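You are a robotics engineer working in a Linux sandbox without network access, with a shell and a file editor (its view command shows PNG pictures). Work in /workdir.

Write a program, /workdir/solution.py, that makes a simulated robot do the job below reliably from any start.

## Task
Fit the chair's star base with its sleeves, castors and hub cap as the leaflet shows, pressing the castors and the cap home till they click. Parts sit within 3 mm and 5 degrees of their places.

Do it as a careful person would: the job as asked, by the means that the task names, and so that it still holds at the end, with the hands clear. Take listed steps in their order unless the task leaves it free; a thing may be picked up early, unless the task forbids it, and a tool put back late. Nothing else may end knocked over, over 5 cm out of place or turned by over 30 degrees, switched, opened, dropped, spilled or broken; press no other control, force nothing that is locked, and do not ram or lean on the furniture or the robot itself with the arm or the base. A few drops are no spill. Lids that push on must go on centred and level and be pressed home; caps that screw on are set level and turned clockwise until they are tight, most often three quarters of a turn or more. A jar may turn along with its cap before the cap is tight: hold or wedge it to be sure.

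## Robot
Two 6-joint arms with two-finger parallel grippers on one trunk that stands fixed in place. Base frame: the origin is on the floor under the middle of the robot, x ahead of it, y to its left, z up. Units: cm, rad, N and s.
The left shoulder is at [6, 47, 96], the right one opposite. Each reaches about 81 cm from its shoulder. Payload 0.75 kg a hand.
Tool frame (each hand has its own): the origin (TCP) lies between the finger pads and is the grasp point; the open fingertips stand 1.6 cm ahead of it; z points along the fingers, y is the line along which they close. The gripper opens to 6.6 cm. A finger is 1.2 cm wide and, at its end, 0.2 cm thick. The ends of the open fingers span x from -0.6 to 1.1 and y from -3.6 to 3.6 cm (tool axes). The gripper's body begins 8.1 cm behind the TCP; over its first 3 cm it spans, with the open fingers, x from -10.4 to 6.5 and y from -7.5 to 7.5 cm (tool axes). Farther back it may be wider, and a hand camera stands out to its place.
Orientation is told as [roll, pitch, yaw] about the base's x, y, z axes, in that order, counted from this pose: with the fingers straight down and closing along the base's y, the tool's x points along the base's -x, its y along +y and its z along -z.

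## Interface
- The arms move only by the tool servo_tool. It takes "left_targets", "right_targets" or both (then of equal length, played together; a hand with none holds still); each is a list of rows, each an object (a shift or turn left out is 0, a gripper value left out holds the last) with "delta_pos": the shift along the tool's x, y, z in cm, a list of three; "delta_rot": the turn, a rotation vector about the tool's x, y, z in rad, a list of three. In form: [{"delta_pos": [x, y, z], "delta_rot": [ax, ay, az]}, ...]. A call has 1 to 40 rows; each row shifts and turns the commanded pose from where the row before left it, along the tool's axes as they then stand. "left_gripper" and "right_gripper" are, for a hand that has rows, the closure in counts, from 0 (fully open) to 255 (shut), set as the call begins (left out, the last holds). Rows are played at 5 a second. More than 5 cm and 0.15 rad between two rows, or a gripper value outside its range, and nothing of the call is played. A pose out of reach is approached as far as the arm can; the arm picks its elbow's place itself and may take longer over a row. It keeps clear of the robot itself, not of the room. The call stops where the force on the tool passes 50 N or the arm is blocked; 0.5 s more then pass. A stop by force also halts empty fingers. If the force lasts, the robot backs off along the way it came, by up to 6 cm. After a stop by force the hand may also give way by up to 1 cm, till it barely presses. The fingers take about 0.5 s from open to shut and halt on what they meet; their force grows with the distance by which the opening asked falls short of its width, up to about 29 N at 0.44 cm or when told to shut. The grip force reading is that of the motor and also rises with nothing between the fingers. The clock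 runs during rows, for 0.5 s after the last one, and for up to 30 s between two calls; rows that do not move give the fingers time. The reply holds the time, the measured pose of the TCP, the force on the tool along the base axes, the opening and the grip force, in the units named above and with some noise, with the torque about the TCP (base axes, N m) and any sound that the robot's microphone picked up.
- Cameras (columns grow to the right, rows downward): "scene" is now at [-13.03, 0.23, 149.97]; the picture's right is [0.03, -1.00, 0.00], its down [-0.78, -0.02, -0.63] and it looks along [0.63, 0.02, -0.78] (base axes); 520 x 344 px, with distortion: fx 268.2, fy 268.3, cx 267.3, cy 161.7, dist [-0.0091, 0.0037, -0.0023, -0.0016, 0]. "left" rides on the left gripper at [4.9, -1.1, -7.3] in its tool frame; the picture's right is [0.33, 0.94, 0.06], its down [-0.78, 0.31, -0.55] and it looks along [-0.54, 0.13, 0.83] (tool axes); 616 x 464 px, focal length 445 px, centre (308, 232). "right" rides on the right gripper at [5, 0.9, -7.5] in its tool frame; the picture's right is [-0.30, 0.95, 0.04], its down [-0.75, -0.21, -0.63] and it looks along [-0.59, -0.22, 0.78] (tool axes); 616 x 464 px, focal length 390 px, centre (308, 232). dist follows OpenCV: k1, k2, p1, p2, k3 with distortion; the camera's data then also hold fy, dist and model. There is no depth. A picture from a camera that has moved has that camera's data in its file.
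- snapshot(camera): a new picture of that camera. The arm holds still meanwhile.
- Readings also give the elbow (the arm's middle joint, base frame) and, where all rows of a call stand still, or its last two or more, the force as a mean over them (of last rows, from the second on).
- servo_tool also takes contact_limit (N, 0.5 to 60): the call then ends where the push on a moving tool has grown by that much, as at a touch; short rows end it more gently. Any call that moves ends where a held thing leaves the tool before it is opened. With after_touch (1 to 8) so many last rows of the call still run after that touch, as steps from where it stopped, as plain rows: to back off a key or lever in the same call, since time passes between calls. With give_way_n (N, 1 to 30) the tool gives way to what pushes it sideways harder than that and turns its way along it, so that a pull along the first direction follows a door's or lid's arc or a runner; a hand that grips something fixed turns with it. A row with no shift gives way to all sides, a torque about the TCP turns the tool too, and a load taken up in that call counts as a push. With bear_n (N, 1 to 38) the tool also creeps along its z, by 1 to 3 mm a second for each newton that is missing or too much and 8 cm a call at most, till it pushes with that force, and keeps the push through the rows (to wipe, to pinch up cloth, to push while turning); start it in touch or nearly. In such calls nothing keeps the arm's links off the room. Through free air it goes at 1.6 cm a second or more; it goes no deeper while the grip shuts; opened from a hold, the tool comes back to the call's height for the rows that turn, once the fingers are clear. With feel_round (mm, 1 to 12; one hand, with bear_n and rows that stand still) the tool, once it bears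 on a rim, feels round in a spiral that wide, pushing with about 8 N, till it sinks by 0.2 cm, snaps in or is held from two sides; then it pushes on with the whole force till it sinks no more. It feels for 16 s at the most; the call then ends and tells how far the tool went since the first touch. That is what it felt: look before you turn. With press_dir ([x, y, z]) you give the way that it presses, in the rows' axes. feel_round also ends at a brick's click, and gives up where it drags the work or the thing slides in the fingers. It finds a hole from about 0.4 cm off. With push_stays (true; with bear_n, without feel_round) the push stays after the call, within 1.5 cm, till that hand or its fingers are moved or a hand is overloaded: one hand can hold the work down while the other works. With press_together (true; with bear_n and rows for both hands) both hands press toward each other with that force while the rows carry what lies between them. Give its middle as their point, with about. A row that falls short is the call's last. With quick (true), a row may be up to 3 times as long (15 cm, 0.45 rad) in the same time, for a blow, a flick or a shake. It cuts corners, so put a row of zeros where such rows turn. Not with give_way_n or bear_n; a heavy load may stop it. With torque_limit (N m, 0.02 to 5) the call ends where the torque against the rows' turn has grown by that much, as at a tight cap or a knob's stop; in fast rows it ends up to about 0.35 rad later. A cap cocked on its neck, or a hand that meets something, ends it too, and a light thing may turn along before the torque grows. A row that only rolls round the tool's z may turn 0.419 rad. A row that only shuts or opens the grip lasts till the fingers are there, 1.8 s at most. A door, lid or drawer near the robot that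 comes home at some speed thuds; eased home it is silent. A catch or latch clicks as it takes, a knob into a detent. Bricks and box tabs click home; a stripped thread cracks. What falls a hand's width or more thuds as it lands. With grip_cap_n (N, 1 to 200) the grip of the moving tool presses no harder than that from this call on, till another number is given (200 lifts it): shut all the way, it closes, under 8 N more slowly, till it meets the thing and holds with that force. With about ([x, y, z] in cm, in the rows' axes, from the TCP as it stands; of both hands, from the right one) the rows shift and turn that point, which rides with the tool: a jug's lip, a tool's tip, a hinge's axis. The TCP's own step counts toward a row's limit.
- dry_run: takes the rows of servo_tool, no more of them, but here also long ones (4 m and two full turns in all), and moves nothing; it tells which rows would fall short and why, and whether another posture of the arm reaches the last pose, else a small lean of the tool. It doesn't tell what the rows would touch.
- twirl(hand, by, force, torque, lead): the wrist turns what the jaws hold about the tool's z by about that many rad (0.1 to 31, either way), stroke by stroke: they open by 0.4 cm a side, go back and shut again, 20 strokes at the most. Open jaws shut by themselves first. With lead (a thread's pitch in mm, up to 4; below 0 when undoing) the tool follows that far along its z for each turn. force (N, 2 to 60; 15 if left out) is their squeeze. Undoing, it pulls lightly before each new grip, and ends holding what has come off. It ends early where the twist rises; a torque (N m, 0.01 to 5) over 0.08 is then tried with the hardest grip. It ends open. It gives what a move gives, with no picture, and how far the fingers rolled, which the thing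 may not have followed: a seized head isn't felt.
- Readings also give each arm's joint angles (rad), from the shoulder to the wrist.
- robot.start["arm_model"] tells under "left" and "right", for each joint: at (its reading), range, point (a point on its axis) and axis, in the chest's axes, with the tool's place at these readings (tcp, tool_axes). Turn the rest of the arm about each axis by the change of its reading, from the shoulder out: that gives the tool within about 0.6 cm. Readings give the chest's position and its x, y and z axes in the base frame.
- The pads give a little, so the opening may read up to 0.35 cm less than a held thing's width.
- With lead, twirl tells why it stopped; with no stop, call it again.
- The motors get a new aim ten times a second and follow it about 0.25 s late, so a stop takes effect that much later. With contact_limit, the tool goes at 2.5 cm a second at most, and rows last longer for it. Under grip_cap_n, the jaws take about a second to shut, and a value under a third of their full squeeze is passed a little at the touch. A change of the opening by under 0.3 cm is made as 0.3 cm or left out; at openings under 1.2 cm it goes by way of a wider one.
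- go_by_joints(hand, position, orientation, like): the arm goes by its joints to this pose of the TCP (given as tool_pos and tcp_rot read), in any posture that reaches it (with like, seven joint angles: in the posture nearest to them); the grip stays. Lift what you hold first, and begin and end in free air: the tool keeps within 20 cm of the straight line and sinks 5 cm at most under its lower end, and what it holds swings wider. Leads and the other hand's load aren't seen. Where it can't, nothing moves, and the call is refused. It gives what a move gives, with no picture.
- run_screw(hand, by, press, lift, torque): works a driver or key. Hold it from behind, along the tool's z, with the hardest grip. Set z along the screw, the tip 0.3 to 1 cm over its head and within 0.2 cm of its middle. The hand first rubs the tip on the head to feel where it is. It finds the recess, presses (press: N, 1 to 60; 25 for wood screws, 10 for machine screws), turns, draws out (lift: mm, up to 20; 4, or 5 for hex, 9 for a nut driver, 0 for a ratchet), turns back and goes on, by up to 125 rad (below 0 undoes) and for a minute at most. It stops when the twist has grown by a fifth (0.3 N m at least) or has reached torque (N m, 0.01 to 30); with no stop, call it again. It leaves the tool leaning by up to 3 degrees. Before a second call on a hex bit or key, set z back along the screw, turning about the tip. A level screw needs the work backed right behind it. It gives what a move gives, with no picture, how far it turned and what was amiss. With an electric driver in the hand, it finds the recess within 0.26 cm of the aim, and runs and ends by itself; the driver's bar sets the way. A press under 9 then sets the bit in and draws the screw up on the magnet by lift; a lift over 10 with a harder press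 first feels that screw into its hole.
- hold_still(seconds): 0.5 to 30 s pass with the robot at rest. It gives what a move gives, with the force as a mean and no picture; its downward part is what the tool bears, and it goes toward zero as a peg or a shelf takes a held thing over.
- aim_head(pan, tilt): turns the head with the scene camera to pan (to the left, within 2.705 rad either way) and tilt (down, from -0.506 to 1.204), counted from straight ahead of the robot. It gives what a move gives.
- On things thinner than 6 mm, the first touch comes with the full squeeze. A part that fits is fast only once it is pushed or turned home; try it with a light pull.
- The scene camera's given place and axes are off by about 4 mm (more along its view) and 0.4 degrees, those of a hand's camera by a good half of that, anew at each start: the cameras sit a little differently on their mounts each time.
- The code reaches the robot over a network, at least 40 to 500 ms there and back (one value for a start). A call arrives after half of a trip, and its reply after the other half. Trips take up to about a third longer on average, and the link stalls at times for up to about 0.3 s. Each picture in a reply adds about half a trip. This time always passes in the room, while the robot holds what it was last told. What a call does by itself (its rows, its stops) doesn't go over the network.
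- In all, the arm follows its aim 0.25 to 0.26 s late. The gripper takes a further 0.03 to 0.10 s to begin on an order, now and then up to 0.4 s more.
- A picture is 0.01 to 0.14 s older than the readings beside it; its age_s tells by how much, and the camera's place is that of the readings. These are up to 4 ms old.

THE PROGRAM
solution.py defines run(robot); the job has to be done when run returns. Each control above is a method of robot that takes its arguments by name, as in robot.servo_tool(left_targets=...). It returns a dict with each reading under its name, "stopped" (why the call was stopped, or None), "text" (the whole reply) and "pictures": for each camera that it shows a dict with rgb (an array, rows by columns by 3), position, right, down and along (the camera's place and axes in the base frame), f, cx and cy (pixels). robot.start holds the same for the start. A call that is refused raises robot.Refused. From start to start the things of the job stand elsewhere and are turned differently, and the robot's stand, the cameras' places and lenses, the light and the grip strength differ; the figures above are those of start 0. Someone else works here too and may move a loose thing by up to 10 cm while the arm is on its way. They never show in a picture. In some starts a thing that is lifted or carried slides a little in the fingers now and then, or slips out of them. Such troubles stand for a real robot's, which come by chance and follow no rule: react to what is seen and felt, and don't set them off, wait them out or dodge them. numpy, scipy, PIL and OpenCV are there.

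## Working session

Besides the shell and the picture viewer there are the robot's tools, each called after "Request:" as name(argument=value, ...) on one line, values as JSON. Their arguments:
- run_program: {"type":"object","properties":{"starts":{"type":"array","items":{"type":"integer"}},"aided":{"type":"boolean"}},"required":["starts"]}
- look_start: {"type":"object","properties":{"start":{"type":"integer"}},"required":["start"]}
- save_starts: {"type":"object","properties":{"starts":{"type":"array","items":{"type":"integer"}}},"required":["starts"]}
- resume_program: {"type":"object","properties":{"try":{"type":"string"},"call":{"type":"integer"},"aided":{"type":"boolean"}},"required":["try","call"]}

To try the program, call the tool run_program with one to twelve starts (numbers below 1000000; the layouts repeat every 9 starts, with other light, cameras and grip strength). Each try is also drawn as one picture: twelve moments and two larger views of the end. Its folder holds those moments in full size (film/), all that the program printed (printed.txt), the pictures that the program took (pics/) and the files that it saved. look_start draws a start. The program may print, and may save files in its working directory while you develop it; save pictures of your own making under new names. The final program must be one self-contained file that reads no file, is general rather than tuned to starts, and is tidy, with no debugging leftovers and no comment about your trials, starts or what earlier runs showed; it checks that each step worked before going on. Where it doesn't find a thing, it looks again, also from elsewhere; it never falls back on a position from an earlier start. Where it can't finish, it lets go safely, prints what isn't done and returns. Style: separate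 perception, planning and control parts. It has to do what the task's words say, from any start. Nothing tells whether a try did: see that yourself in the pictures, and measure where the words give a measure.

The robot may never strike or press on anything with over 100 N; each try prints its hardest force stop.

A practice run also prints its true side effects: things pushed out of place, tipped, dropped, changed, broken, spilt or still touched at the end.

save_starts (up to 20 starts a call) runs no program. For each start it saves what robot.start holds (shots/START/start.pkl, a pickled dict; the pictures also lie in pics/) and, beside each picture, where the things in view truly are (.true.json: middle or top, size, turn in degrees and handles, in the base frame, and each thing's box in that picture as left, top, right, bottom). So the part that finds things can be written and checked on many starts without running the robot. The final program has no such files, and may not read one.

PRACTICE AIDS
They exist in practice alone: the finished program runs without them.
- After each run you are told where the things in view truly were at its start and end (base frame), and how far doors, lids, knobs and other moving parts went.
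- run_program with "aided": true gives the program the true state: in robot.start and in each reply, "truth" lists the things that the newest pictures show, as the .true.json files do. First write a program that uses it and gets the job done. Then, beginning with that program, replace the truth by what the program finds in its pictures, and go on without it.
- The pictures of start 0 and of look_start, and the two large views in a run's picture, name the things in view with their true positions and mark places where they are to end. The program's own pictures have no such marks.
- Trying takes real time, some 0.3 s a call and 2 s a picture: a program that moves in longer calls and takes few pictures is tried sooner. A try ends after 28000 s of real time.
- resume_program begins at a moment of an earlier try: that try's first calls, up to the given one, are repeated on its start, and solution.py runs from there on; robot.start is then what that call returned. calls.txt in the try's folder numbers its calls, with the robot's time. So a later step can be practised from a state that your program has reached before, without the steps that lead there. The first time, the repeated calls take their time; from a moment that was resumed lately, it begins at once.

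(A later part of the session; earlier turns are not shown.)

Request:
run_program(starts=[99,100,101,102,103,104,105,106,107], aided=true)

```text
start 99: the program ran to its end; ended at 208 s after 103 calls; force stops 0; side effects: none; picture: runs/014_start99/film.png
truly, at the start (base frame, cm): star base middle [61.0, 17.1, 76.5], turned -92.0 degrees; castor sleeve middle [42.5, 50.1, 76.6], turned -95.0 degrees; castor sleeve middle [47.9, 50.7, 76.6], turned -87.0 degrees; castor sleeve middle [52.4, 50.6, 76.6], turned -90.0 degrees; castor sleeve middle [56.3, 49.7, 76.6], turned -101.0 degrees; twin castor middle [47.6, -25.4, 78.5], turned 2.0 degrees; twin castor middle [48.0, -34.8, 78.5], turned 2.0 degrees; twin castor middle [57.4, -25.0, 78.5], turned 2.0 degrees; twin castor middle [57.7, -34.4, 78.5], turned 2.0 degrees; twin castor middle [67.1, -24.6, 78.5], turned 2.0 degrees; hub cap middle [40.2, 62.0, 75.1], turned 100.0 degrees
truly, at the end (base frame, cm): star base middle [60.6, 16.4, 76.5], turned -147.0 degrees; castor sleeve middle [76.8, 33.2, 77.4], turned -163.0 degrees; castor sleeve middle [48.8, 34.5, 77.4], turned -103.0 degrees; castor sleeve middle [52.4, 50.6, 76.6], turned -90.0 degrees; castor sleeve middle [56.3, 49.7, 76.6], turned -101.0 degrees; castor sleeve middle [64.5, 50.3, 76.6], turned -84.0 degrees; twin castor middle [47.6, -25.4, 78.5], turned 2.0 degrees; twin castor middle [48.0, -34.8, 78.5], turned 2.0 degrees; twin castor middle [57.4, -25.0, 78.5], turned 3.0 degrees; twin castor middle [57.7, -34.4, 78.5], turned 2.0 degrees; twin castor middle [67.1, -24.6, 78.5], turned 2.0 degrees; hub cap middle [40.2, 62.0, 75.1], turned 100.0 degrees
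2s]    see sleeve hand left ok 0.97 189 step [ 0.01  0.   -0.01] [ 0.  -0.  -0.1] at [48.45 34.86 81.92] yaw -15.8 local [0.55 0.03 1.56] up [-5.5  -0.22]
[87 172s]    see base table left ok 0.81 305 step [ 0.02  0.01 -0.02] [-0.  -0.   0.1] at [61.72 15.03 73.96] yaw 123.7 
[88 174s]    left 4 to [48.9 34.7 82.5] err [-0.01 -0.04 -0.05] rot 0.2  F [ 1. -0.  2.] gap 2.22
[89 177s]    left 7 to [48.9 34.7 80.9] err [-0.07 -0.   -0.17] rot 0.2 push 2.0 F [ 2. -1.  2.] gap 2.22
[90 177s]    see sleeve hand left ok 0.95 148 step [-0.   -0.    0.01] [-0.1 -0.3 -0. ] at [48.46 34.84 79.08] yaw -15.8 local [0.55 0.03 1.55] up [-5.17 -0.18]
[90 177s] HEIGHT 0.95 sleeve of leg 1 tip [-0.01 -0.03]
[91 178s]    left 3 to [48.9 34.7 79.9] err [ 0.02 -0.02  0.02] rot 0.3  F [-3.  1.  2.] gap 2.22
[93 182s]    left 6 to [49.  34.7 84. ] err [-0.07  0.06 -0.13] rot 0.2  F [-0.  0. -4.] gap 4.31
[94 184s]    left 5 to [40.9 36.1 84.5] err [0.03 0.05 0.03] rot 0.4  F [ 5. -1. -1.] gap 6.6
[95 184s]    see base table left ok 0.91 296 step [-0.01  0.03 -0.06] [ 0.1 -0.  -0.1] at [61.74 15.01 73.96] yaw 123.5 
[95 184s]    see sleeve base left ok 0.85 97 step [-0.01 -0.02 -0.01] [ 0.5 -1.2  0. ] at [48.55 34.86 78.12] yaw -16.4 local [23.83  0.02  4.16] up [0.56 1.08]
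[95 184s] HOME sleeve of leg 1 [-0.01  0.02 -0.02] lean 1.2
[95 184s] TURN -1
[95 184s] HOLD left tilt 14
[95 184s] HOLD right tilt 43
[96 189s]    left 18 to [31.8  5.9 81.8] err [-0.04 -0.16 -0.2 ] rot 0.3  F [ 0. -1.  2.] gap 6.6
[97 189s]    see base table left ok 0.9 332 step [-0.12 -0.09 -0.08] [0.2 0.1 0. ] at [61.9  14.98 73.99] yaw 123.6 
[98 194s]    right 20 to [ 58.8 -16.7  80.6] err [0.16 0.09 0.73] rot 0.3  F [-3. -2.  9.] gap 6.58
[99 194s]    see base table right NO 0.16 288 step [0.13 0.05 0.07] [ 0.2 -0.2 -0.2] at [61.9  14.98 73.99] yaw 123.6 
Stopped: the base is not where it was.
[100 197s]    left 5 to [31.7  5.7 84.6] err [-0.04 -0.03 -0.15] rot 0.4  F [ 0.  1. -3.] gap 6.6
[101 201s]    left 17 to [ 28.  42. 102.] err [-0.21  0.04 -0.07] rot 0.4  F [ 2. -1. -1.] gap 6.6
[102 203s]    right 5 to [ 59.  -16.6  84.3] err [ 0.09 -0.08  0.12] rot 0.2  F [-1.  0. -3.] gap 6.58
[103 208s]    right 19 to [ 28. -42. 102.] err [ 0.11 -0.05  0.17] rot 0.4  F [5. 1. 1.] gap 6.58
Not done: sleeve of leg 2, sleeve of leg 3, sleeve of leg 4, castor of leg 1, castor of leg 2, castor of leg 3, castor of leg 4, castor of leg 5, hub cap
cpu {'sightings': 12, 'see': 9, 'insert': 3, 'fit': 5, 'turn_base': 2}

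start 100: the program ran to its end; ended at 181 s after 79 calls; force stops 0; side effects: none; picture: runs/014_start100/film.png
truly, at the start (base frame, cm): star base middle [53.3, 0.7, 76.1], turned -89.0 degrees; castor sleeve middle [30.2, 37.1, 76.3], turned -73.0 degrees; castor sleeve middle [38.7, 36.6, 76.3], turned -106.0 degrees; castor sleeve middle [42.5, 36.0, 76.3], turned -102.0 degrees; castor sleeve middle [46.5, 36.5, 76.3], turned -82.0 degrees; castor sleeve middle [53.0, 35.9, 76.3], turned -72.0 degrees; twin castor middle [35.0, -36.2, 78.2], turned 0.0 degrees; twin castor middle [35.1, -45.9, 78.2], turned 0.0 degrees; twin castor middle [45.0, -36.2, 78.2], turned 0.0 degrees; twin castor middle [45.1, -45.8, 78.2], turned 0.0 degrees; twin castor middle [55.1, -36.1, 78.2], turned 0.0 degrees; hub cap middle [38.4, 51.4, 74.6], turned 106.0 degrees
truly, at the end (base frame, cm): star base middle [54.0, 6.3, 76.1], turned -152.0 degrees; castor sleeve middle [38.7, 36.6, 76.3], turned -106.0 degrees; castor sleeve middle [42.5, 36.0, 76.3], turned -102.0 degrees; castor sleeve middle [46.5, 36.5, 76.3], turned -82.0 degrees; castor sleeve middle [53.0, 35.9, 76.3], turned -72.0 degrees; twin castor middle [35.0, -36.2, 78.2], turned 0.0 degrees; twin castor middle [35.1, -45.9, 78.2], turned 0.0 degrees; twin castor middle [45.0, -36.2, 78.2], turned 0.0 degrees; twin castor middle [45.1, -45.8, 78.2], turned 0.0 degrees; twin castor middle [55.1, -36.1, 78.2], turned 0.0 degrees; hub cap middle [38.4, 51.4, 74.6], turned 106.0 degrees
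 ok 0.99 95 step [-0.01 -0.    0.03] [ 0.1 -1.4 -0. ] at [47.4  23.99 77.96] yaw -14.0 local [  7.62 -23.43   4.34] up [ 1.25 -0.2 ]
[59 126s] HOME sleeve of leg 5 [ 0.01 -0.    0.03] lean 1.3
[59 126s] TURN -1
[59 126s] HOLD left tilt 14
[59 126s] HOLD right tilt 6
[60 132s]    left 16 to [25.1 -0.8 83.3] err [-0.03  0.03 -0.08] rot 0.3  F [-0. -1.  2.] gap 6.58
[61 132s]    see base table left ok 0.92 314 step [ 0.09 -0.01 -0.03] [ 0.2 -0.1 -0.2] at [55.41  0.79 73.61] yaw -179.2 
[62 137s]    right 15 to [ 45.7 -27.1  83.2] err [ 0.09  0.21 -0.02] rot 0.2  F [1. 1. 2.] gap 6.6
[63 137s]    see base table right ok 0.98 294 step [-0.12 -0.1   0.09] [0.  0.3 0. ] at [55.44  0.86 73.6 ] yaw -179.3 
[64 141s]    left 10 to [30.9  0.5 80.3] err [-0.03  0.08 -0.  ] rot 0.3  F [-3.  5.  1.] gap 6.58
[65 143s]    left 5 to [30.9  0.5 77.3] err [-0.02  0.08 -0.14] rot 0.6  F [-2.  5.  2.] gap 6.58
[66 146s]    right 9 to [ 48.2 -22.3  80.3] err [ 0.06 -0.05 -0.03] rot 0.2  F [-5. -3.  0.] gap 6.6
[67 148s]    right 5 to [ 48.2 -22.3  77.3] err [-0.05 -0.06 -0.11] rot 0.2  F [0. 0. 2.] gap 6.6
[69 157s]   !! servo_tool stopped in row 28 (right hand): the held thing left the tool; the commanded pose is now the measured one stopped in row 28 (right hand): the held thing left the tool; the commanded pose is now the measured one
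[69 157s]    left 27 to [44.7 24.2 77.3] err [-0.45  0.39 -0.49] rot 7.2  F [10.  0.  3.] gap 3.33
[69 157s]    right 27 to [27.9  0.8 77.3] err [-0.35 -1.53 -0.94] rot 3.5  F [ 0.  6. -1.] gap 0.0
[71 162s]    left 6 to [44.2 24.5 80.8] err [-0.65 -0.62  0.64] rot 1.4  F [ 4. -2. -3.] gap 6.58
[72 164s]    left 5 to [40.9 31.4 85.3] err [-0.88 -0.58  0.4 ] rot 1.1  F [ 4. -2. -3.] gap 6.58
[73 164s]    see base table left NO 0.45 328 step [ 2.11 -1.85 -0.02] [0.3 0.  5.7] at [52.24  0.82 73.6 ] yaw 108.0 
Stopped: the base is not where it was.
[74 167s]    left 5 to [40.  30.9 88.7] err [-0.83 -0.31  0.59] rot 0.9  F [ 1.  0. -4.] gap 6.58
[76 172s]    left 13 to [ 28.   42.  101.6] err [0.15 0.03 0.05] rot 0.3  F [ 2. -1. -3.] gap 6.58
[77 174s]    right 5 to [28.  -1.1 79.2] err [ 0.69 -0.03  1.46] rot 1.7  F [-0.  0. -3.] gap 6.6
[79 181s]    right 21 to [ 28.  -42.  101.6] err [-0.12  0.03 -0.04] rot 0.2  F [ 0.  1. -2.] gap 6.6
Not done: sleeve of leg 1, sleeve of leg 2, sleeve of leg 3, sleeve of leg 4, castor of leg 1, castor of leg 2, castor of leg 3, castor of leg 4, castor of leg 5, hub cap
cpu {'sightings': 13, 'see': 6, 'fit': 2}

start 101: the program ran to its end; ended at 781 s after 417 calls; force stops 0; side effects: none; picture: runs/014_start101/film.png
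truly, at the start (base frame, cm): star base middle [52.1, 8.3, 77.4], turned -86.0 degrees; castor sleeve middle [29.1, 41.6, 77.5], turned -74.0 degrees; castor sleeve middle [36.2, 39.6, 77.5], turned -81.0 degrees; castor sleeve middle [42.3, 40.0, 77.5], turned -69.0 degrees; castor sleeve middle [45.7, 41.9, 77.5], turned -94.0 degrees; castor sleeve middle [52.8, 45.0, 77.5], turned -78.0 degrees; twin castor middle [41.6, -32.7, 79.4], turned 6.0 degrees; twin castor middle [42.5, -41.9, 79.4], turned 6.0 degrees; twin castor middle [51.2, -31.7, 79.4], turned 6.0 degrees; twin castor middle [52.2, -40.9, 79.4], turned 6.0 degrees; twin castor middle [60.8, -30.7, 79.4], turned 6.0 degrees; hub cap middle [29.8, 49.5, 75.9], turned 99.0 degrees
truly, at the end (base frame, cm): star base middle [50.8, 8.0, 77.4], turned -78.0 degrees; castor sleeve middle [74.7, -1.3, 78.3], turned 88.0 degrees; twin castor middle [67.6, 26.0, 81.7], turned -180.0 degrees; twin castor middle [40.8, 27.7, 81.7], turned -109.0 degrees; twin castor middle [51.6, -14.2, 81.7], turned 36.0 degrees; twin castor middle [74.2, 0.1, 81.7], turned 108.0 degrees; twin castor middle [30.5, 5.0, 81.7], turned 64.0 degrees; hub cap middle [53.0, 8.5, 80.2], turned 90.0 degrees
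 743s]    see cap hand left ok 0.99 299 step [ 0. -0.  0.] [-0.  -0.1 -0. ] at [53.35  8.26 80.25] yaw -9.8 local [0.53 0.04 1.92] up [-13.77   0.1 ]
[398 743s] HEIGHT 0.18 hub cap tip [-0.14  0.11]
[399 745s]    left 1 to [53.5  8.1 82.3] err [ 0.11 -0.06  0.  ] rot 0.4  F [-12.   9.   2.] gap 5.46
[401 749s]    left 6 to [53.6  8.  86.3] err [-0.1   0.12 -0.33] rot 0.1  F [-1.  1. -3.] gap 6.54
[402 751s]    left 4 to [47.  12.5 85.6] err [-0.31  0.01 -0.61] rot 0.4  F [ 6. -5. -1.] gap 6.54
[403 751s]    see base table left ok 0.87 306 step [-0.12  0.1   0.02] [ 0.  -0.  -0.1] at [53.62  8.1  75.03] yaw -169.1 
[403 751s]    see cap base left ok 0.98 225 step [-0.13  0.04  0.19] [0.1 0.1 0. ] at [53.51  8.15 80.24] yaw -9.5 local [ 0.09 -0.07  5.21] up [-0.06  0.08]
[404 755s]    left 13 to [54.1  7.7 84.6] err [0.01 0.07 0.03] rot 0.4  F [-9.  7. -1.] gap 1.14
[405 757s]    left 5 to [54.1  7.7 83.3] err [0.11 0.06 0.12] rot 0.3 push 6 F [ 3. -3. 11.] gap 1.14
[406 759s]    left 3 to [54.1  7.7 83.3] err [0.02 0.14 0.08] rot 0.4 push 14 F [11. -8. 16.] gap 1.14
[407 760s]    left 3 to [54.1  7.7 83.3] err [-0.09  0.21  0.1 ] rot 0.6 push 22 F [ 7. -7. 20.] gap 1.14
[408 762s]    left 3 to [54.1  7.7 83.3] err [-0.09  0.21  0.1 ] rot 0.8 push 30 F [ 9. -9. 24.] gap 1.14
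[409 764s]   !! servo_tool  heard: snap
[409 764s]    left 3 to [54.1  7.7 83.3] err [-0.1   0.27 -0.01] rot 1.0 push 38 F [ 13. -12.  39.] gap 1.14
[411 769s]    left 6 to [53.8  8.1 87.3] err [-0.01  0.07  0.04] rot 0.1  F [-2.  1. -3.] gap 1.14
[412 771s]    left 5 to [47.1 12.4 85.6] err [-0.22  0.09 -0.18] rot 0.4  F [ 6. -5. -1.] gap 6.6
[413 771s]    see base table left ok 0.87 290 step [ 0.26 -0.31 -0.01] [ 0.  -0.   0.1] at [53.31  8.36 75.03] yaw -169.0 
[413 771s]    see cap base left ok 0.98 233 step [-0.09  0.02  0.08] [ 0.1 -0.   0. ] at [53.23  8.39 80.14] yaw -9.4 local [ 0.07 -0.05  5.11] up [0.06 0.04]
[413 771s] HOME hub cap [ 0.07 -0.05  0.07] lean 0.1
[414 773s]    left 5 to [46.9 12.5 88.4] err [ 0.03 -0.01 -0.12] rot 0.2  F [-1.  1. -4.] gap 6.6
[415 777s]    left 15 to [ 28.  42. 103.] err [-0.06 -0.13 -0.14] rot 0.2  F [ 4. -1.  2.] gap 6.6
[416 780s]    right 5 to [ 28.2 -42.  106.3] err [-0.03  0.06  0.24] rot 0.6  F [-0. -0. -3.] gap 6.42
[417 781s]    right 4 to [ 28. -42. 103.] err [-0.05  0.11  0.2 ] rot 0.3  F [ 1. -0.  2.] gap 6.42
All parts are fitted.
cpu {'sightings': 12, 'see': 25, 'grasp': 5, 'make_sure': 4, 'insert': 14, 'fit': 24, 'turn_base': 13}

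start 102: the program ran to its end; ended at 231 s after 113 calls; force stops 0; side effects: none; picture: runs/014_start102/film.png
truly, at the start (base frame, cm): star base middle [53.2, 1.2, 76.0], turned -97.0 degrees; castor sleeve middle [42.4, 36.7, 76.1], turned -86.0 degrees; castor sleeve middle [47.1, 33.3, 76.1], turned -102.0 degrees; castor sleeve middle [51.2, 33.2, 76.1], turned -81.0 degrees; castor sleeve middle [57.8, 32.9, 76.1], turned -92.0 degrees; castor sleeve middle [62.2, 35.3, 76.1], turned -102.0 degrees; twin castor middle [37.0, -38.5, 77.9], turned -5.0 degrees; twin castor middle [36.1, -47.5, 77.9], turned -5.0 degrees; twin castor middle [46.3, -39.4, 77.9], turned -5.0 degrees; twin castor middle [45.5, -48.4, 77.9], turned -5.0 degrees; twin castor middle [55.7, -40.3, 77.9], turned -5.0 degrees; hub cap middle [51.6, 40.7, 74.6], turned 96.0 degrees
truly, at the end (base frame, cm): star base middle [56.4, 7.0, 76.0], turned 148.0 degrees; castor sleeve middle [77.5, -0.3, 76.9], turned 165.0 degrees; castor sleeve middle [67.4, 24.7, 76.9], turned -158.0 degrees; castor sleeve middle [51.2, 33.2, 76.1], turned -81.0 degrees; castor sleeve middle [57.8, 32.9, 76.1], turned -92.0 degrees; castor sleeve middle [62.2, 35.3, 76.1], turned -102.0 degrees; twin castor middle [37.0, -38.5, 77.9], turned -5.0 degrees; twin castor middle [36.1, -47.5, 77.9], turned -5.0 degrees; twin castor middle [46.3, -39.4, 77.9], turned -5.0 degrees; twin castor middle [45.5, -48.4, 77.9], turned -5.0 degrees; twin castor middle [55.7, -40.3, 77.9], turned -5.0 degrees; hub cap middle [51.6, 40.7, 74.6], turned 96.0 degrees
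1  0.   -0.05] [-0.1 -1.5 -0. ] at [44.85 24.03 77.4 ] yaw -15.6 local [23.07 -0.01  3.99] up [0.93 0.98]
[93 182s] HOME sleeve of leg 1 [ 0.   -0.01 -0.04] lean 1.4
[93 182s] TURN -1
[93 182s] HOLD left tilt 6
[93 182s] HOLD right tilt 6
[94 187s]    left 15 to [27.  -0.4 84.2] err [-0.07  0.04  0.05] rot 0.2  F [ 1. -2.  2.] gap 6.61
[95 187s]    see base table left ok 0.99 306 step [ 0.04  0.08 -0.01] [ 0.1  0.1 -0.1] at [53.85  2.87 73.4 ] yaw 112.9 
[96 192s]    right 16 to [ 46.8 -24.9  83.1] err [ 0.11 -0.12  0.04] rot 0.1  F [1. 0. 2.] gap 6.61
[97 192s]    see base table right ok 0.92 292 step [ 0.18 -0.   -0.01] [0.  0.  0.1] at [53.83  2.99 73.4 ] yaw 113.0 
[98 195s]    left 9 to [31.2  1.  80. ] err [-0.05  0.11 -0.05] rot 0.3  F [-3.  6.  1.] gap 6.61
[99 197s]    left 5 to [31.2  1.  77. ] err [-0.09  0.03 -0.06] rot 0.4  F [-1.  1.  2.] gap 6.61
[100 200s]    right 10 to [ 48.7 -19.2  80. ] err [ 0.11 -0.1   0.03] rot 0.3  F [-6. -4.  1.] gap 6.61
[101 202s]    right 5 to [ 48.7 -19.2  77. ] err [-0.08 -0.25 -0.06] rot 0.6  F [-1. -0.  2.] gap 6.61
[103 210s]   !! servo_tool stopped in row 25 (right hand): the held thing left the tool; the commanded pose is now the measured one stopped in row 25 (right hand): the held thing left the tool; the commanded pose is now the measured one
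[103 210s]    left 28 to [45.9 22.9 77. ] err [-4.24 -1.06 -0.67] rot 14.8  F [ 0. -1.  0.] gap 3.33
[103 210s]    right 28 to [30.2  1.3 77. ] err [ 0.69 -4.32 -0.05] rot 11.4  F [-3. -3. -0.] gap 0.0
[105 214s]    left 6 to [41.6 21.8 80.3] err [-0.17  0.01  0.32] rot 0.6  F [-1.  1. -3.] gap 6.61
[106 216s]    left 5 to [43.  28.4 86.6] err [-0.33 -0.07  0.35] rot 0.6  F [ 4. -3. -2.] gap 6.61
[107 216s]    see base table left NO 0.16 305 step [-1.05 -0.2  -0.1 ] [0.1 0.  5.4] at [52.9   1.26 73.4 ] yaw 36.0 
Stopped: the base is not where it was.
[108 219s]    left 5 to [42.7 28.3 90. ] err [-0.14  0.05  0.37] rot 0.6  F [-1.  0. -3.] gap 6.61
[110 223s]    left 13 to [ 28.   42.  101.4] err [ 0.08 -0.04  0.17] rot 0.3  F [ 5. -1.  1.] gap 6.61
[111 225s]    right 5 to [30.9 -3.  79.9] err [0.11 0.17 0.74] rot 1.1  F [ 1.  2. -3.] gap 6.54
[113 231s]    right 19 to [ 28.  -42.  101.4] err [0.11 0.09 0.07] rot 0.5  F [ 3.  1. -2.] gap 6.54
Not done: sleeve of leg 2, sleeve of leg 3, sleeve of leg 4, castor of leg 1, castor of leg 2, castor of leg 3, castor of leg 4, castor of leg 5, hub cap
cpu {'sightings': 10, 'see': 8, 'insert': 3, 'fit': 5, 'turn_base': 2}

start 103: the program ran to its end; ended at 225 s after 113 calls; force stops 0; side effects: none; picture: runs/014_start103/film.png
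truly, at the start (base frame, cm): star base middle [51.3, -3.2, 76.1], turned -85.0 degrees; castor sleeve middle [34.9, 35.9, 76.3], turned -103.0 degrees; castor sleeve middle [39.6, 35.8, 76.3], turned -104.0 degrees; castor sleeve middle [45.1, 35.3, 76.3], turned -106.0 degrees; castor sleeve middle [53.0, 33.7, 76.3], turned -89.0 degrees; castor sleeve middle [58.5, 32.6, 76.3], turned -92.0 degrees; twin castor middle [32.3, -39.9, 78.1], turned -5.0 degrees; twin castor middle [31.6, -49.1, 78.1], turned -5.0 degrees; twin castor middle [41.8, -40.7, 78.1], turned -5.0 degrees; twin castor middle [41.1, -49.9, 78.1], turned -5.0 degrees; twin castor middle [51.4, -41.6, 78.1], turned -5.0 degrees; hub cap middle [52.5, 39.3, 74.7], turned 68.0 degrees
truly, at the end (base frame, cm): star base middle [53.3, 7.0, 76.1], turned 153.0 degrees; castor sleeve middle [75.4, 1.4, 77.0], turned 134.0 degrees; castor sleeve middle [62.9, 25.9, 77.0], turned -167.0 degrees; castor sleeve middle [45.1, 35.3, 76.3], turned -106.0 degrees; castor sleeve middle [53.0, 33.7, 76.3], turned -89.0 degrees; castor sleeve middle [58.5, 32.6, 76.3], turned -92.0 degrees; twin castor middle [32.3, -39.9, 78.1], turned -5.0 degrees; twin castor middle [31.6, -49.1, 78.1], turned -5.0 degrees; twin castor middle [41.8, -40.7, 78.1], turned -5.0 degrees; twin castor middle [41.1, -49.9, 78.1], turned -5.0 degrees; twin castor middle [51.4, -41.6, 78.1], turned -5.0 degrees; hub cap middle [52.5, 39.3, 74.7], turned 68.0 degrees
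tep [ 0.    0.03 -0.05] [-0. -1. -0.] at [42.05 23.65 77.75] yaw -18.0 local [23.41 -0.02  4.05] up [0.66 0.67]
[93 177s] HOME sleeve of leg 1 [ 0.02 -0.02 -0.05] lean 0.9
[93 177s] TURN -1
[93 177s] HOLD left tilt 6
[93 177s] HOLD right tilt 6
[94 182s]    left 16 to [24.2 -0.6 84.1] err [-0.13 -0.04 -0.3 ] rot 0.0  F [ 1. -2.  2.] gap 6.6
[95 182s]    see base table left ok 0.97 297 step [ 0.02 -0.02  0.03] [ 0.1  0.2 -0.2] at [51.68  2.43 73.7 ] yaw 114.1 
[96 187s]    right 17 to [ 44.1 -25.7  82.5] err [0.02 0.17 0.16] rot 0.4  F [2. 1. 2.] gap 6.6
[97 187s]    see base table right ok 0.89 333 step [ 0.04 -0.14  0.19] [-0.2  0.1  0.1] at [51.71  2.49 73.7 ] yaw 114.2 
[98 190s]    left 9 to [28.8 -0.  80.3] err [-0.03 -0.04 -0.12] rot 0.3  F [-3.  6.  2.] gap 6.6
[99 192s]    left 5 to [28.8 -0.  77.3] err [ 0.01 -0.05 -0.04] rot 0.2  F [ 1. -2.  2.] gap 6.6
[100 195s]    right 10 to [ 47.  -20.1  80.3] err [0.05 0.07 0.01] rot 0.3  F [-6. -4.  0.] gap 6.6
[101 197s]    right 5 to [ 47.  -20.1  77.3] err [ 0.08  0.01 -0.04] rot 0.4  F [0. 0. 2.] gap 6.6
[103 204s]   !! servo_tool stopped in row 23 (right hand): the held thing left the tool; the commanded pose is now the measured one stopped in row 23 (right hand): the held thing left the tool; the commanded pose is now the measured one
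[103 204s]    left 29 to [43.5 21.8 77.3] err [-6.02 -1.96 -0.36] rot 20.7  F [ 3. -1. -0.] gap 3.16
[103 204s]    right 29 to [27.6 -0.2 77.3] err [ 1.39 -6.23  0.  ] rot 17.6  F [-2. -2.  0.] gap 0.0
[105 208s]    left 6 to [37.5 19.8 80.9] err [-0.11 -0.08  0.37] rot 0.8  F [-1.  1. -4.] gap 6.56
[106 211s]    left 6 to [41.4 27.8 86.5] err [-0.15 -0.05  0.48] rot 1.1  F [-1. -0. -4.] gap 6.56
[107 211s]    see base table left NO 0.11 298 step [ 0.3  -0.28  0.02] [-0.  -0.  -0.5] at [50.66 -0.17 73.7 ] yaw 36.0 
Stopped: the base is not where it was.
[108 213s]    left 5 to [41.3 27.8 90. ] err [-0.14 -0.03  0.36] rot 1.0  F [-1. -0. -3.] gap 6.56
[110 217s]    left 13 to [ 28.   42.  101.7] err [-0.06  0.09 -0.02] rot 0.2  F [ 4. -1. -0.] gap 6.56
[111 219s]    right 5 to [29.  -6.4 80.3] err [-0.01 -0.03  0.35] rot 0.4  F [-1. -1. -4.] gap 6.6
[113 225s]    right 19 to [ 28.  -42.  101.7] err [-0.02  0.11 -0.13] rot 0.1  F [ 0.  1. -3.] gap 6.6
Not done: sleeve of leg 2, sleeve of leg 3, sleeve of leg 4, castor of leg 1, castor of leg 2, castor of leg 3, castor of leg 4, castor of leg 5, hub cap
cpu {'sightings': 9, 'see': 8, 'insert': 2, 'fit': 5, 'turn_base': 2}

start 104: the program ran to its end; ended at 261 s after 113 calls; force stops 0; side effects: none; picture: runs/014_start104/film.png
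truly, at the start (base frame, cm): star base middle [49.3, -4.1, 76.2], turned -96.0 degrees; castor sleeve middle [33.0, 33.6, 76.4], turned -101.0 degrees; castor sleeve middle [40.2, 33.1, 76.4], turned -85.0 degrees; castor sleeve middle [45.8, 37.0, 76.4], turned -86.0 degrees; castor sleeve middle [52.8, 34.6, 76.4], turned -74.0 degrees; castor sleeve middle [58.1, 33.3, 76.4], turned -81.0 degrees; twin castor middle [34.4, -38.9, 78.3], turned -2.0 degrees; twin castor middle [34.0, -48.4, 78.3], turned -2.0 degrees; twin castor middle [44.3, -39.3, 78.3], turned -2.0 degrees; twin castor middle [43.9, -48.9, 78.3], turned -2.0 degrees; twin castor middle [54.2, -39.7, 78.3], turned -2.0 degrees
truly, at the end (base frame, cm): star base middle [53.9, 5.3, 76.2], turned 146.0 degrees; castor sleeve middle [76.0, -3.2, 77.2], turned 128.0 degrees; castor sleeve middle [66.1, 23.6, 77.2], turned -160.0 degrees; castor sleeve middle [45.8, 37.0, 76.4], turned -86.0 degrees; castor sleeve middle [52.8, 34.6, 76.4], turned -74.0 degrees; castor sleeve middle [58.1, 33.3, 76.4], turned -81.0 degrees; twin castor middle [34.4, -38.9, 78.3], turned -2.0 degrees; twin castor middle [34.0, -48.4, 78.3], turned -2.0 degrees; twin castor middle [44.3, -39.3, 78.3], turned -2.0 degrees; twin castor middle [43.9, -48.9, 78.3], turned -2.0 degrees; twin castor middle [54.2, -39.7, 78.3], turned -2.0 degrees; hub cap middle [58.1, 47.2, 74.8], turned 110.0 degrees
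[ 0.03 -0.01  0.02] [-0.1 -0.8  0. ] at [41.65 23.8  78.03] yaw -18.1 local [24.31 -0.01  4.28] up [0.57 0.52]
[93 206s] HOME sleeve of leg 1 [-0.03 -0.01  0.02] lean 0.8
[93 206s] TURN -1
[93 206s] HOLD left tilt 14
[93 206s] HOLD right tilt 6
[94 212s]    left 16 to [21.7 -0.8 83.4] err [ 0.05  0.08 -0.02] rot 0.1  F [ 0. -1.  2.] gap 6.59
[95 212s]    see base table left ok 0.94 304 step [ 0.03  0.14 -0.18] [ 0.4  0.2 -0.3] at [51.17  1.48 73.76] yaw 112.7 
[96 217s]    right 16 to [ 42.2 -26.2  83.5] err [-0.02 -0.04  0.04] rot 0.2  F [1. 0. 2.] gap 6.59
[97 217s]    see base table right ok 0.95 306 step [ 0.14  0.19 -0.06] [0.1 0.  0. ] at [51.06  1.54 73.77] yaw 112.6 
[98 221s]    left 9 to [26.9 -0.4 80.5] err [ 0.02 -0.1   0.06] rot 0.2  F [-2.  6.  1.] gap 6.59
[99 223s]    left 5 to [26.9 -0.4 77.5] err [-0.04  0.03 -0.02] rot 0.3  F [ 0. -0.  2.] gap 6.59
[100 226s]    right 10 to [ 45.5 -21.8  80.4] err [ 0.01 -0.08  0.05] rot 0.1  F [-4. -3.  1.] gap 6.59
[101 229s]    right 5 to [ 45.5 -21.8  77.4] err [-0.   -0.04  0.  ] rot 0.2  F [0. 0. 2.] gap 6.59
[103 237s]   !! servo_tool stopped in row 25 (right hand): the held thing left the tool; the commanded pose is now the measured one stopped in row 25 (right hand): the held thing left the tool; the commanded pose is now the measured one
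[103 237s]    left 28 to [42.4 22.9 77.5] err [-4.23 -1.31 -0.41] rot 11.7  F [ 1. -0.  0.] gap 3.54
[103 237s]    right 28 to [25.9 -0.2 77.4] err [ 0.64 -4.15 -0.11] rot 10.4  F [ 0. -2.  1.] gap 0.0
[105 242s]    left 6 to [38.2 21.5 81.1] err [0.08 0.12 0.3 ] rot 0.7  F [ 0.  0. -4.] gap 6.56
[106 244s]    left 5 to [40.2 30.  85.5] err [-0.24  0.04  0.29] rot 0.1  F [ 1. -0. -3.] gap 6.56
[107 244s]    see base table left NO 0.31 275 step [-1.87  1.79 -0.13] [0.2 0.2 5.6] at [49.9  -0.19 73.77] yaw 36.0 
Stopped: the base is not where it was.
[108 247s]    left 5 to [40.  30.1 88.8] err [-0.14  0.    0.32] rot 0.5  F [-0. -0. -4.] gap 6.56
[110 252s]    left 13 to [ 28.   42.  101.8] err [-0.26  0.03  0.08] rot 0.3  F [ 0. -0. -3.] gap 6.56
[111 254s]    right 5 to [26.6 -4.2 80.4] err [0.04 0.01 0.57] rot 0.8  F [-0. -0. -3.] gap 6.59
[113 260s]    right 19 to [ 28.  -42.  101.8] err [0.01 0.19 0.02] rot 0.3  F [ 1.  0. -3.] gap 6.59
Not done: sleeve of leg 2, sleeve of leg 3, sleeve of leg 4, castor of leg 1, castor of leg 2, castor of leg 3, castor of leg 4, castor of leg 5, hub cap
cpu {'sightings': 10, 'see': 8, 'insert': 2, 'fit': 5, 'turn_base': 2}

start 105: the program ran to its end; ended at 282 s after 114 calls; force stops 0; side effects: none; picture: runs/014_start105/film.png
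truly, at the start (base frame, cm): star base middle [53.4, -1.7, 76.2], turned -89.0 degrees; castor sleeve middle [35.0, 32.2, 76.4], turned -104.0 degrees; castor sleeve middle [41.5, 34.2, 76.4], turned -83.0 degrees; castor sleeve middle [45.7, 36.5, 76.4], turned -70.0 degrees; castor sleeve middle [51.9, 36.3, 76.4], turned -82.0 degrees; castor sleeve middle [57.0, 37.1, 76.4], turned -75.0 degrees; twin castor middle [43.7, -39.7, 78.4], turned 5.0 degrees; twin castor middle [44.6, -49.4, 78.4], turned 5.0 degrees; twin castor middle [53.8, -38.9, 78.4], turned 5.0 degrees; twin castor middle [54.6, -48.5, 78.4], turned 5.0 degrees; twin castor middle [63.8, -38.0, 78.4], turned 5.0 degrees; hub cap middle [53.5, 45.3, 74.7], turned 55.0 degrees
truly, at the end (base frame, cm): star base middle [56.9, 7.5, 76.2], turned 145.0 degrees; castor sleeve middle [79.2, -1.8, 77.2], turned 127.0 degrees; castor sleeve middle [69.8, 25.8, 77.2], turned -161.0 degrees; castor sleeve middle [45.7, 36.5, 76.4], turned -70.0 degrees; castor sleeve middle [51.9, 36.3, 76.4], turned -82.0 degrees; castor sleeve middle [57.0, 37.1, 76.4], turned -75.0 degrees; twin castor middle [43.7, -39.7, 78.4], turned 5.0 degrees; twin castor middle [44.6, -49.4, 78.4], turned 5.0 degrees; twin castor middle [53.8, -38.9, 78.4], turned 5.0 degrees; twin castor middle [54.6, -48.5, 78.4], turned 5.0 degrees; twin castor middle [63.8, -38.0, 78.4], turned 5.0 degrees; hub cap middle [53.5, 45.3, 74.7], turned 55.0 degrees
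02  0.01 -0.02] [-0.1 -1.1 -0. ] at [43.6  25.38 77.9 ] yaw -15.2 local [24.8  -0.02  4.32] up [0.67 0.73]
[94 224s] HOME sleeve of leg 1 [-0.   -0.02 -0.02] lean 1.0
[94 224s] TURN -1
[94 224s] HOLD left tilt 6
[94 224s] HOLD right tilt 6
[95 230s]    left 16 to [24.   0.2 84.4] err [-0.12  0.02  0.04] rot 0.3  F [ 0. -1.  2.] gap 6.61
[96 230s]    see base table left ok 0.97 297 step [-0.12  0.06  0.1 ] [ 0.1  0.2 -0.1] at [52.92  2.38 73.57] yaw 112.0 
[97 235s]    right 16 to [ 44.8 -25.8  83.5] err [ 0.1   0.02 -0.11] rot 0.2  F [1. 1. 2.] gap 6.61
[98 235s]    see base table right ok 0.97 289 step [ 0.22 -0.16  0.07] [-0.1  0.1 -0.1] at [52.95  2.62 73.57] yaw 111.9 
[99 240s]    left 9 to [28.5  0.9 80.3] err [-0.07  0.02 -0.07] rot 0.3  F [-3.  5.  1.] gap 6.61
[100 242s]    left 5 to [28.5  0.9 77.3] err [-0.06  0.03  0.04] rot 0.2  F [ 0. -0.  2.] gap 6.61
[101 245s]    right 9 to [ 47.  -21.1  80.3] err [ 0.1  -0.01 -0.02] rot 0.4  F [-5. -3.  1.] gap 6.61
[102 248s]    right 5 to [ 47.  -21.1  77.3] err [-0.05 -0.05 -0.07] rot 0.2  F [1. 1. 2.] gap 6.61
[104 257s]   !! servo_tool stopped in row 26 (right hand): the held thing left the tool; the commanded pose is now the measured one stopped in row 26 (right hand): the held thing left the tool; the commanded pose is now the measured one
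[104 257s]    left 28 to [44.5 24.1 77.3] err [-3.11 -0.53 -0.46] rot 11.5  F [ 1. -1. -1.] gap 3.46
[104 257s]    right 28 to [27.6  0.8 77.3] err [ 0.37 -2.79  0.11] rot 7.4  F [2. 4. 0.] gap 0.0
[106 262s]    left 6 to [41.4 23.5 80.8] err [-0.02 -0.06  0.52] rot 0.9  F [-0.  0. -4.] gap 6.54
[107 264s]    left 5 to [42.2 30.  86.7] err [ 0.1  -0.1   0.68] rot 1.3  F [ 4. -2. -2.] gap 6.54
[108 264s]    see base table left NO 0.32 396 step [-1.28  2.39 -0.13] [0.2 0.1 3.4] at [52.07  0.79 73.57] yaw 36.0 
Stopped: the base is not where it was.
[109 267s]    left 5 to [42.3 29.9 90.4] err [-0.21  0.02  0.42] rot 1.1  F [ 0. -0. -4.] gap 6.54
[111 272s]    left 13 to [ 28.   42.  101.6] err [-0.01 -0.02  0.1 ] rot 0.3  F [ 3. -1.  0.] gap 6.54
[112 275s]    right 5 to [28.  -2.  80.4] err [0.04 0.06 0.45] rot 0.5  F [-0. -0. -3.] gap 6.58
[114 282s]    right 20 to [ 28.  -42.  101.6] err [-0.02  0.05  0.05] rot 0.2  F [ 1.  0. -3.] gap 6.58
Not done: sleeve of leg 2, sleeve of leg 3, sleeve of leg 4, castor of leg 1, castor of leg 2, castor of leg 3, castor of leg 4, castor of leg 5, hub cap
cpu {'sightings': 11, 'see': 8, 'insert': 3, 'fit': 5, 'turn_base': 2}

start 106: the program ran to its end; ended at 437 s after 224 calls; force stops 0; side effects: new castor is still touched; picture: runs/014_start106/film.png
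truly, at the start (base frame, cm): star base middle [59.3, 11.0, 76.1], turned -91.0 degrees; castor sleeve middle [44.6, 43.8, 76.3], turned -110.0 degrees; castor sleeve middle [49.7, 44.3, 76.3], turned -89.0 degrees; castor sleeve middle [56.0, 44.0, 76.3], turned -88.0 degrees; castor sleeve middle [64.2, 44.7, 76.3], turned -91.0 degrees; castor sleeve middle [69.0, 45.0, 76.3], turned -113.0 degrees; twin castor middle [45.1, -29.0, 78.2], turned -3.0 degrees; twin castor middle [44.6, -38.4, 78.2], turned -3.0 degrees; twin castor middle [54.8, -29.6, 78.2], turned -3.0 degrees; twin castor middle [54.3, -38.9, 78.2], turned -3.0 degrees; twin castor middle [64.6, -30.1, 78.2], turned -3.0 degrees; hub cap middle [68.3, 52.0, 74.7], turned 136.0 degrees
truly, at the end (base frame, cm): star base middle [61.6, 10.2, 76.1], turned 70.0 degrees; castor sleeve middle [58.6, -13.0, 77.1], turned 53.0 degrees; castor sleeve middle [81.9, 3.0, 77.1], turned 125.0 degrees; castor sleeve middle [74.0, 30.0, 77.1], turned -164.0 degrees; castor sleeve middle [45.9, 30.8, 77.1], turned -113.0 degrees; castor sleeve middle [36.4, 4.2, 77.1], turned -166.0 degrees; twin castor middle [45.1, -29.0, 78.2], turned -3.0 degrees; twin castor middle [27.6, -42.0, 99.3], turned 0.0 degrees; twin castor middle [54.8, -29.6, 78.2], turned -3.0 degrees; twin castor middle [54.3, -38.9, 78.2], turned -3.0 degrees; twin castor middle [64.6, -30.1, 78.2], turned -3.0 degrees; hub cap middle [68.3, 52.0, 74.7], turned 136.0 degrees
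 leg 4 [-0.02 -0.05 -0.03] lean 1.3
[206 405s]    left 16 to [ 28.   42.  101.7] err [0.04 0.06 0.09] rot 0.2  F [ 0. -0. -4.] gap 6.6
[206 405s] GRASP castor of leg 5 [ 45.51 -38.19  79.84] tilt 23 yaw -2 seat yaw 33
[207 408s]    right 10 to [ 39.4 -34.8  85.7] err [ 0.2  -0.05  0.21] rot 0.4  F [1. 0. 2.] gap 6.56
[208 408s]    see castor table right ok 0.96 236 step [-0.27 -0.06 -0.05] [-0.4  0.4 -0.2] at [ 43.6  -38.1   76.59] yaw -2.5 
[209 412s]    right 9 to [ 44.5 -38.1  84.2] err [ 0.08 -0.16 -0.03] rot 0.4  F [-4. -1.  1.] gap 6.56
[210 412s]    see castor table right ok 0.65 297 step [ 0.07 -0.07 -0.15] [-0.2  0.6  0.8] at [ 43.66 -38.16  76.47] yaw -1.7 
[211 414s]    right 5 to [ 44.6 -38.2  80.8] err [ 0.13 -0.14 -0.04] rot 0.3  F [ 1. -0.  2.] gap 6.56
[212 414s]    see castor table right ok 0.87 310 step [-0.13  0.01  0.06] [ 0.  0. -1.] at [ 43.56 -38.14  76.54] yaw -2.7 
[213 416s]    right 1 to [ 44.5 -38.2  80.9] err [ 0.08 -0.18 -0.18] rot 0.2  F [ 4.  1. -3.] gap 6.56
[214 416s]    see castor table right ok 0.85 302 step [-0.   -0.   -0.01] [-0.1 -0.  -0.4] at [ 43.56 -38.14  76.53] yaw -3.1 
[215 417s]    right 1 to [ 44.5 -38.2  80.9] err [ 0.01 -0.19 -0.14] rot 0.3  F [ 3.  0. -4.] gap 6.56
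[217 421s]    right 6 to [ 44.5 -38.3  84.8] err [ 0.02 -0.03 -0.2 ] rot 0.1  F [-1.  0. -5.] gap 4.51
[218 421s]    see castor hand right ok 0.94 272 step [-0.    0.12 -0.04] [ 2.3  0.1 -0.2] at [ 43.56 -38.22  80.33] yaw -3.4 local [2.18 0.12 3.76] up [-22.74  -2.36]
[219 426s]    right 17 to [ 63.1 -17.2  90.7] err [-0.03 -0.15 -0.23] rot 0.4  F [1. 0. 1.] gap 4.51
[220 426s]    see castor hand right ok 0.93 298 step [-0.01 -0.    0.  ] [ 0. -0. -0.] at [ 62.6  -17.74  86.19] yaw 32.9 local [2.19 0.12 3.75] up [-22.72  -2.39]
[220 426s]    see base table right NO 0.0 0 step [0. 0. 0.] [0. 0. 0.] at [59.85 11.35 73.72] yaw -19.1 
Stopped: the base is not where it was.
[221 428s]    left 5 to [ 28.   42.1 104.8] err [0.09 0.08 0.16] rot 0.3  F [ 1. -0. -3.] gap 6.6
[222 430s]    left 4 to [ 28.   42.  101.7] err [0.08 0.06 0.25] rot 0.5  F [0. 1. 3.] gap 6.6
[223 432s]    right 5 to [ 62.6 -17.6  93.5] err [ 0.06  0.01 -0.24] rot 0.3  F [ 0.  0. -4.] gap 4.51
[224 437s]    right 17 to [ 28.  -42.  101.7] err [ 0.23 -0.07  0.22] rot 0.7  F [4. 2. 0.] gap 4.51
Not done: castor of leg 1, castor of leg 2, castor of leg 3, castor of leg 4, castor of leg 5, hub cap
cpu {'sightings': 13, 'see': 15, 'grasp': 4, 'insert': 6, 'fit': 13, 'turn_base': 7}

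start 107: the program ran to its end; ended at 806 s after 423 calls; force stops 0; side effects: none; picture: runs/014_start107/film.png
truly, at the start (base frame, cm): star base middle [53.4, 12.5, 75.9], turned -92.0 degrees; castor sleeve middle [33.6, 47.1, 76.0], turned -84.0 degrees; castor sleeve middle [40.4, 46.5, 76.0], turned -87.0 degrees; castor sleeve middle [45.5, 46.6, 76.0], turned -100.0 degrees; castor sleeve middle [49.5, 46.4, 76.0], turned -91.0 degrees; castor sleeve middle [55.9, 46.8, 76.0], turned -82.0 degrees; twin castor middle [35.7, -29.0, 77.9], turned -1.0 degrees; twin castor middle [35.5, -38.5, 77.9], turned -1.0 degrees; twin castor middle [45.5, -29.2, 77.9], turned -1.0 degrees; twin castor middle [45.4, -38.7, 77.9], turned -1.0 degrees; twin castor middle [55.4, -29.4, 77.9], turned -1.0 degrees; hub cap middle [47.1, 58.3, 74.4], turned 100.0 degrees
truly, at the end (base frame, cm): star base middle [50.0, 8.7, 75.9], turned -76.0 degrees; castor sleeve middle [74.8, 0.3, 76.8], turned 87.0 degrees; twin castor middle [66.2, 27.9, 80.3], turned 180.0 degrees; twin castor middle [38.8, 28.3, 80.3], turned -109.0 degrees; twin castor middle [51.9, -14.0, 80.3], turned 36.0 degrees; twin castor middle [74.3, 1.8, 80.3], turned 108.0 degrees; twin castor middle [29.4, 4.7, 80.3], turned 66.0 degrees; hub cap middle [52.3, 9.3, 78.8], turned 46.0 degrees
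ft 5 to [52.8  9.1 80.6] err [-0.06  0.06  0.03] rot 0.1 push 2.0 F [ 3. -3.  2.] gap 5.55
[405 770s]    see cap hand left ok 0.97 298 step [ 0. -0. -0.] [-0.1 -0.1 -0.1] at [52.55  9.3  78.69] yaw -54.4 local [0.63 0.04 1.92] up [-11.51  -0.18]
[405 770s] HEIGHT 0.24 hub cap tip [-0.07  0.04]
[406 772s]    left 1 to [52.8  9.1 80.6] err [ 0.03 -0.01  0.12] rot 0.1  F [-10.   7.   1.] gap 5.55
[408 776s]    left 6 to [52.9  9.  84.9] err [-0.01  0.03 -0.1 ] rot 0.1  F [-0.  0. -3.] gap 6.56
[409 778s]    left 4 to [46.3 12.8 84.9] err [-0.05  0.22 -0.12] rot 0.2  F [ 6. -5. -1.] gap 6.56
[410 778s]    see base table left ok 0.84 308 step [-0.05  0.04 -0.  ] [-0.  0. -0.] at [52.65  9.21 73.27] yaw -165.6 
[410 778s]    see cap base left ok 0.97 293 step [-0.07 -0.05  0.17] [ 0.1 -0.1  0. ] at [52.57  9.24 78.61] yaw -54.4 local [ 0.07 -0.04  5.34] up [ 0.18 -0.06]
[411 782s]    left 12 to [53.2  8.8 83. ] err [0.23 0.14 0.25] rot 0.3  F [-8.  6.  0.] gap 1.23
[412 784s]    left 6 to [53.2  8.8 81.6] err [0.08 0.31 0.26] rot 0.3 push 6 F [-1.  2. 10.] gap 1.23
[413 786s]    left 3 to [53.2  8.8 81.6] err [0.02 0.34 0.23] rot 0.5 push 14 F [-1.  1. 15.] gap 1.23
[414 787s]    left 3 to [53.2  8.8 81.6] err [-0.01  0.37  0.21] rot 0.7 push 22 F [ 0.  0. 20.] gap 1.23
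[415 789s]   !! servo_tool  heard: snap
[415 789s]    left 3 to [53.2  8.8 81.6] err [-0.13  0.53  0.15] rot 1.3 push 30 F [ 5. -5. 27.] gap 1.23
[417 794s]    left 6 to [53.1  9.  86. ] err [-0.04  0.11 -0.2 ] rot 0.1  F [ 0.  0. -3.] gap 1.23
[418 796s]    left 4 to [46.3 12.8 84.9] err [-0.01  0.13 -0.11] rot 0.5  F [ 6. -5. -2.] gap 6.59
[419 796s]    see base table left ok 0.84 301 step [ 0.13 -0.21  0.01] [-0.   0.1 -0.2] at [52.45  9.37 73.27] yaw -165.7 
[419 796s]    see cap base left ok 0.96 300 step [-0.05 -0.04  0.07] [ 0.1 -0.1  0. ] at [52.39  9.39 78.51] yaw -54.6 local [ 0.05 -0.03  5.24] up [ 0.14 -0.04]
[419 796s] HOME hub cap [ 0.05 -0.03  0.07] lean 0.2
[420 798s]    left 5 to [46.3 12.9 87.8] err [-0.02 -0.   -0.13] rot 0.4  F [-0.  0. -3.] gap 6.59
[421 802s]    left 15 to [ 28.   42.  101.3] err [ 0.17 -0.06 -0.18] rot 0.3  F [ 4. -2.  1.] gap 6.59
[422 804s]    right 5 to [ 27.9 -42.1 104.4] err [-0.06 -0.16  0.22] rot 0.5  F [ 0.  1. -3.] gap 6.53
[423 806s]    right 4 to [ 28.  -42.  101.3] err [ 0.07 -0.11  0.34] rot 0.4  F [-0. -0.  2.] gap 6.53
All parts are fitted.
cpu {'sightings': 10, 'see': 26, 'grasp': 5, 'make_sure': 4, 'insert': 15, 'fit': 25, 'turn_base': 12}
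```

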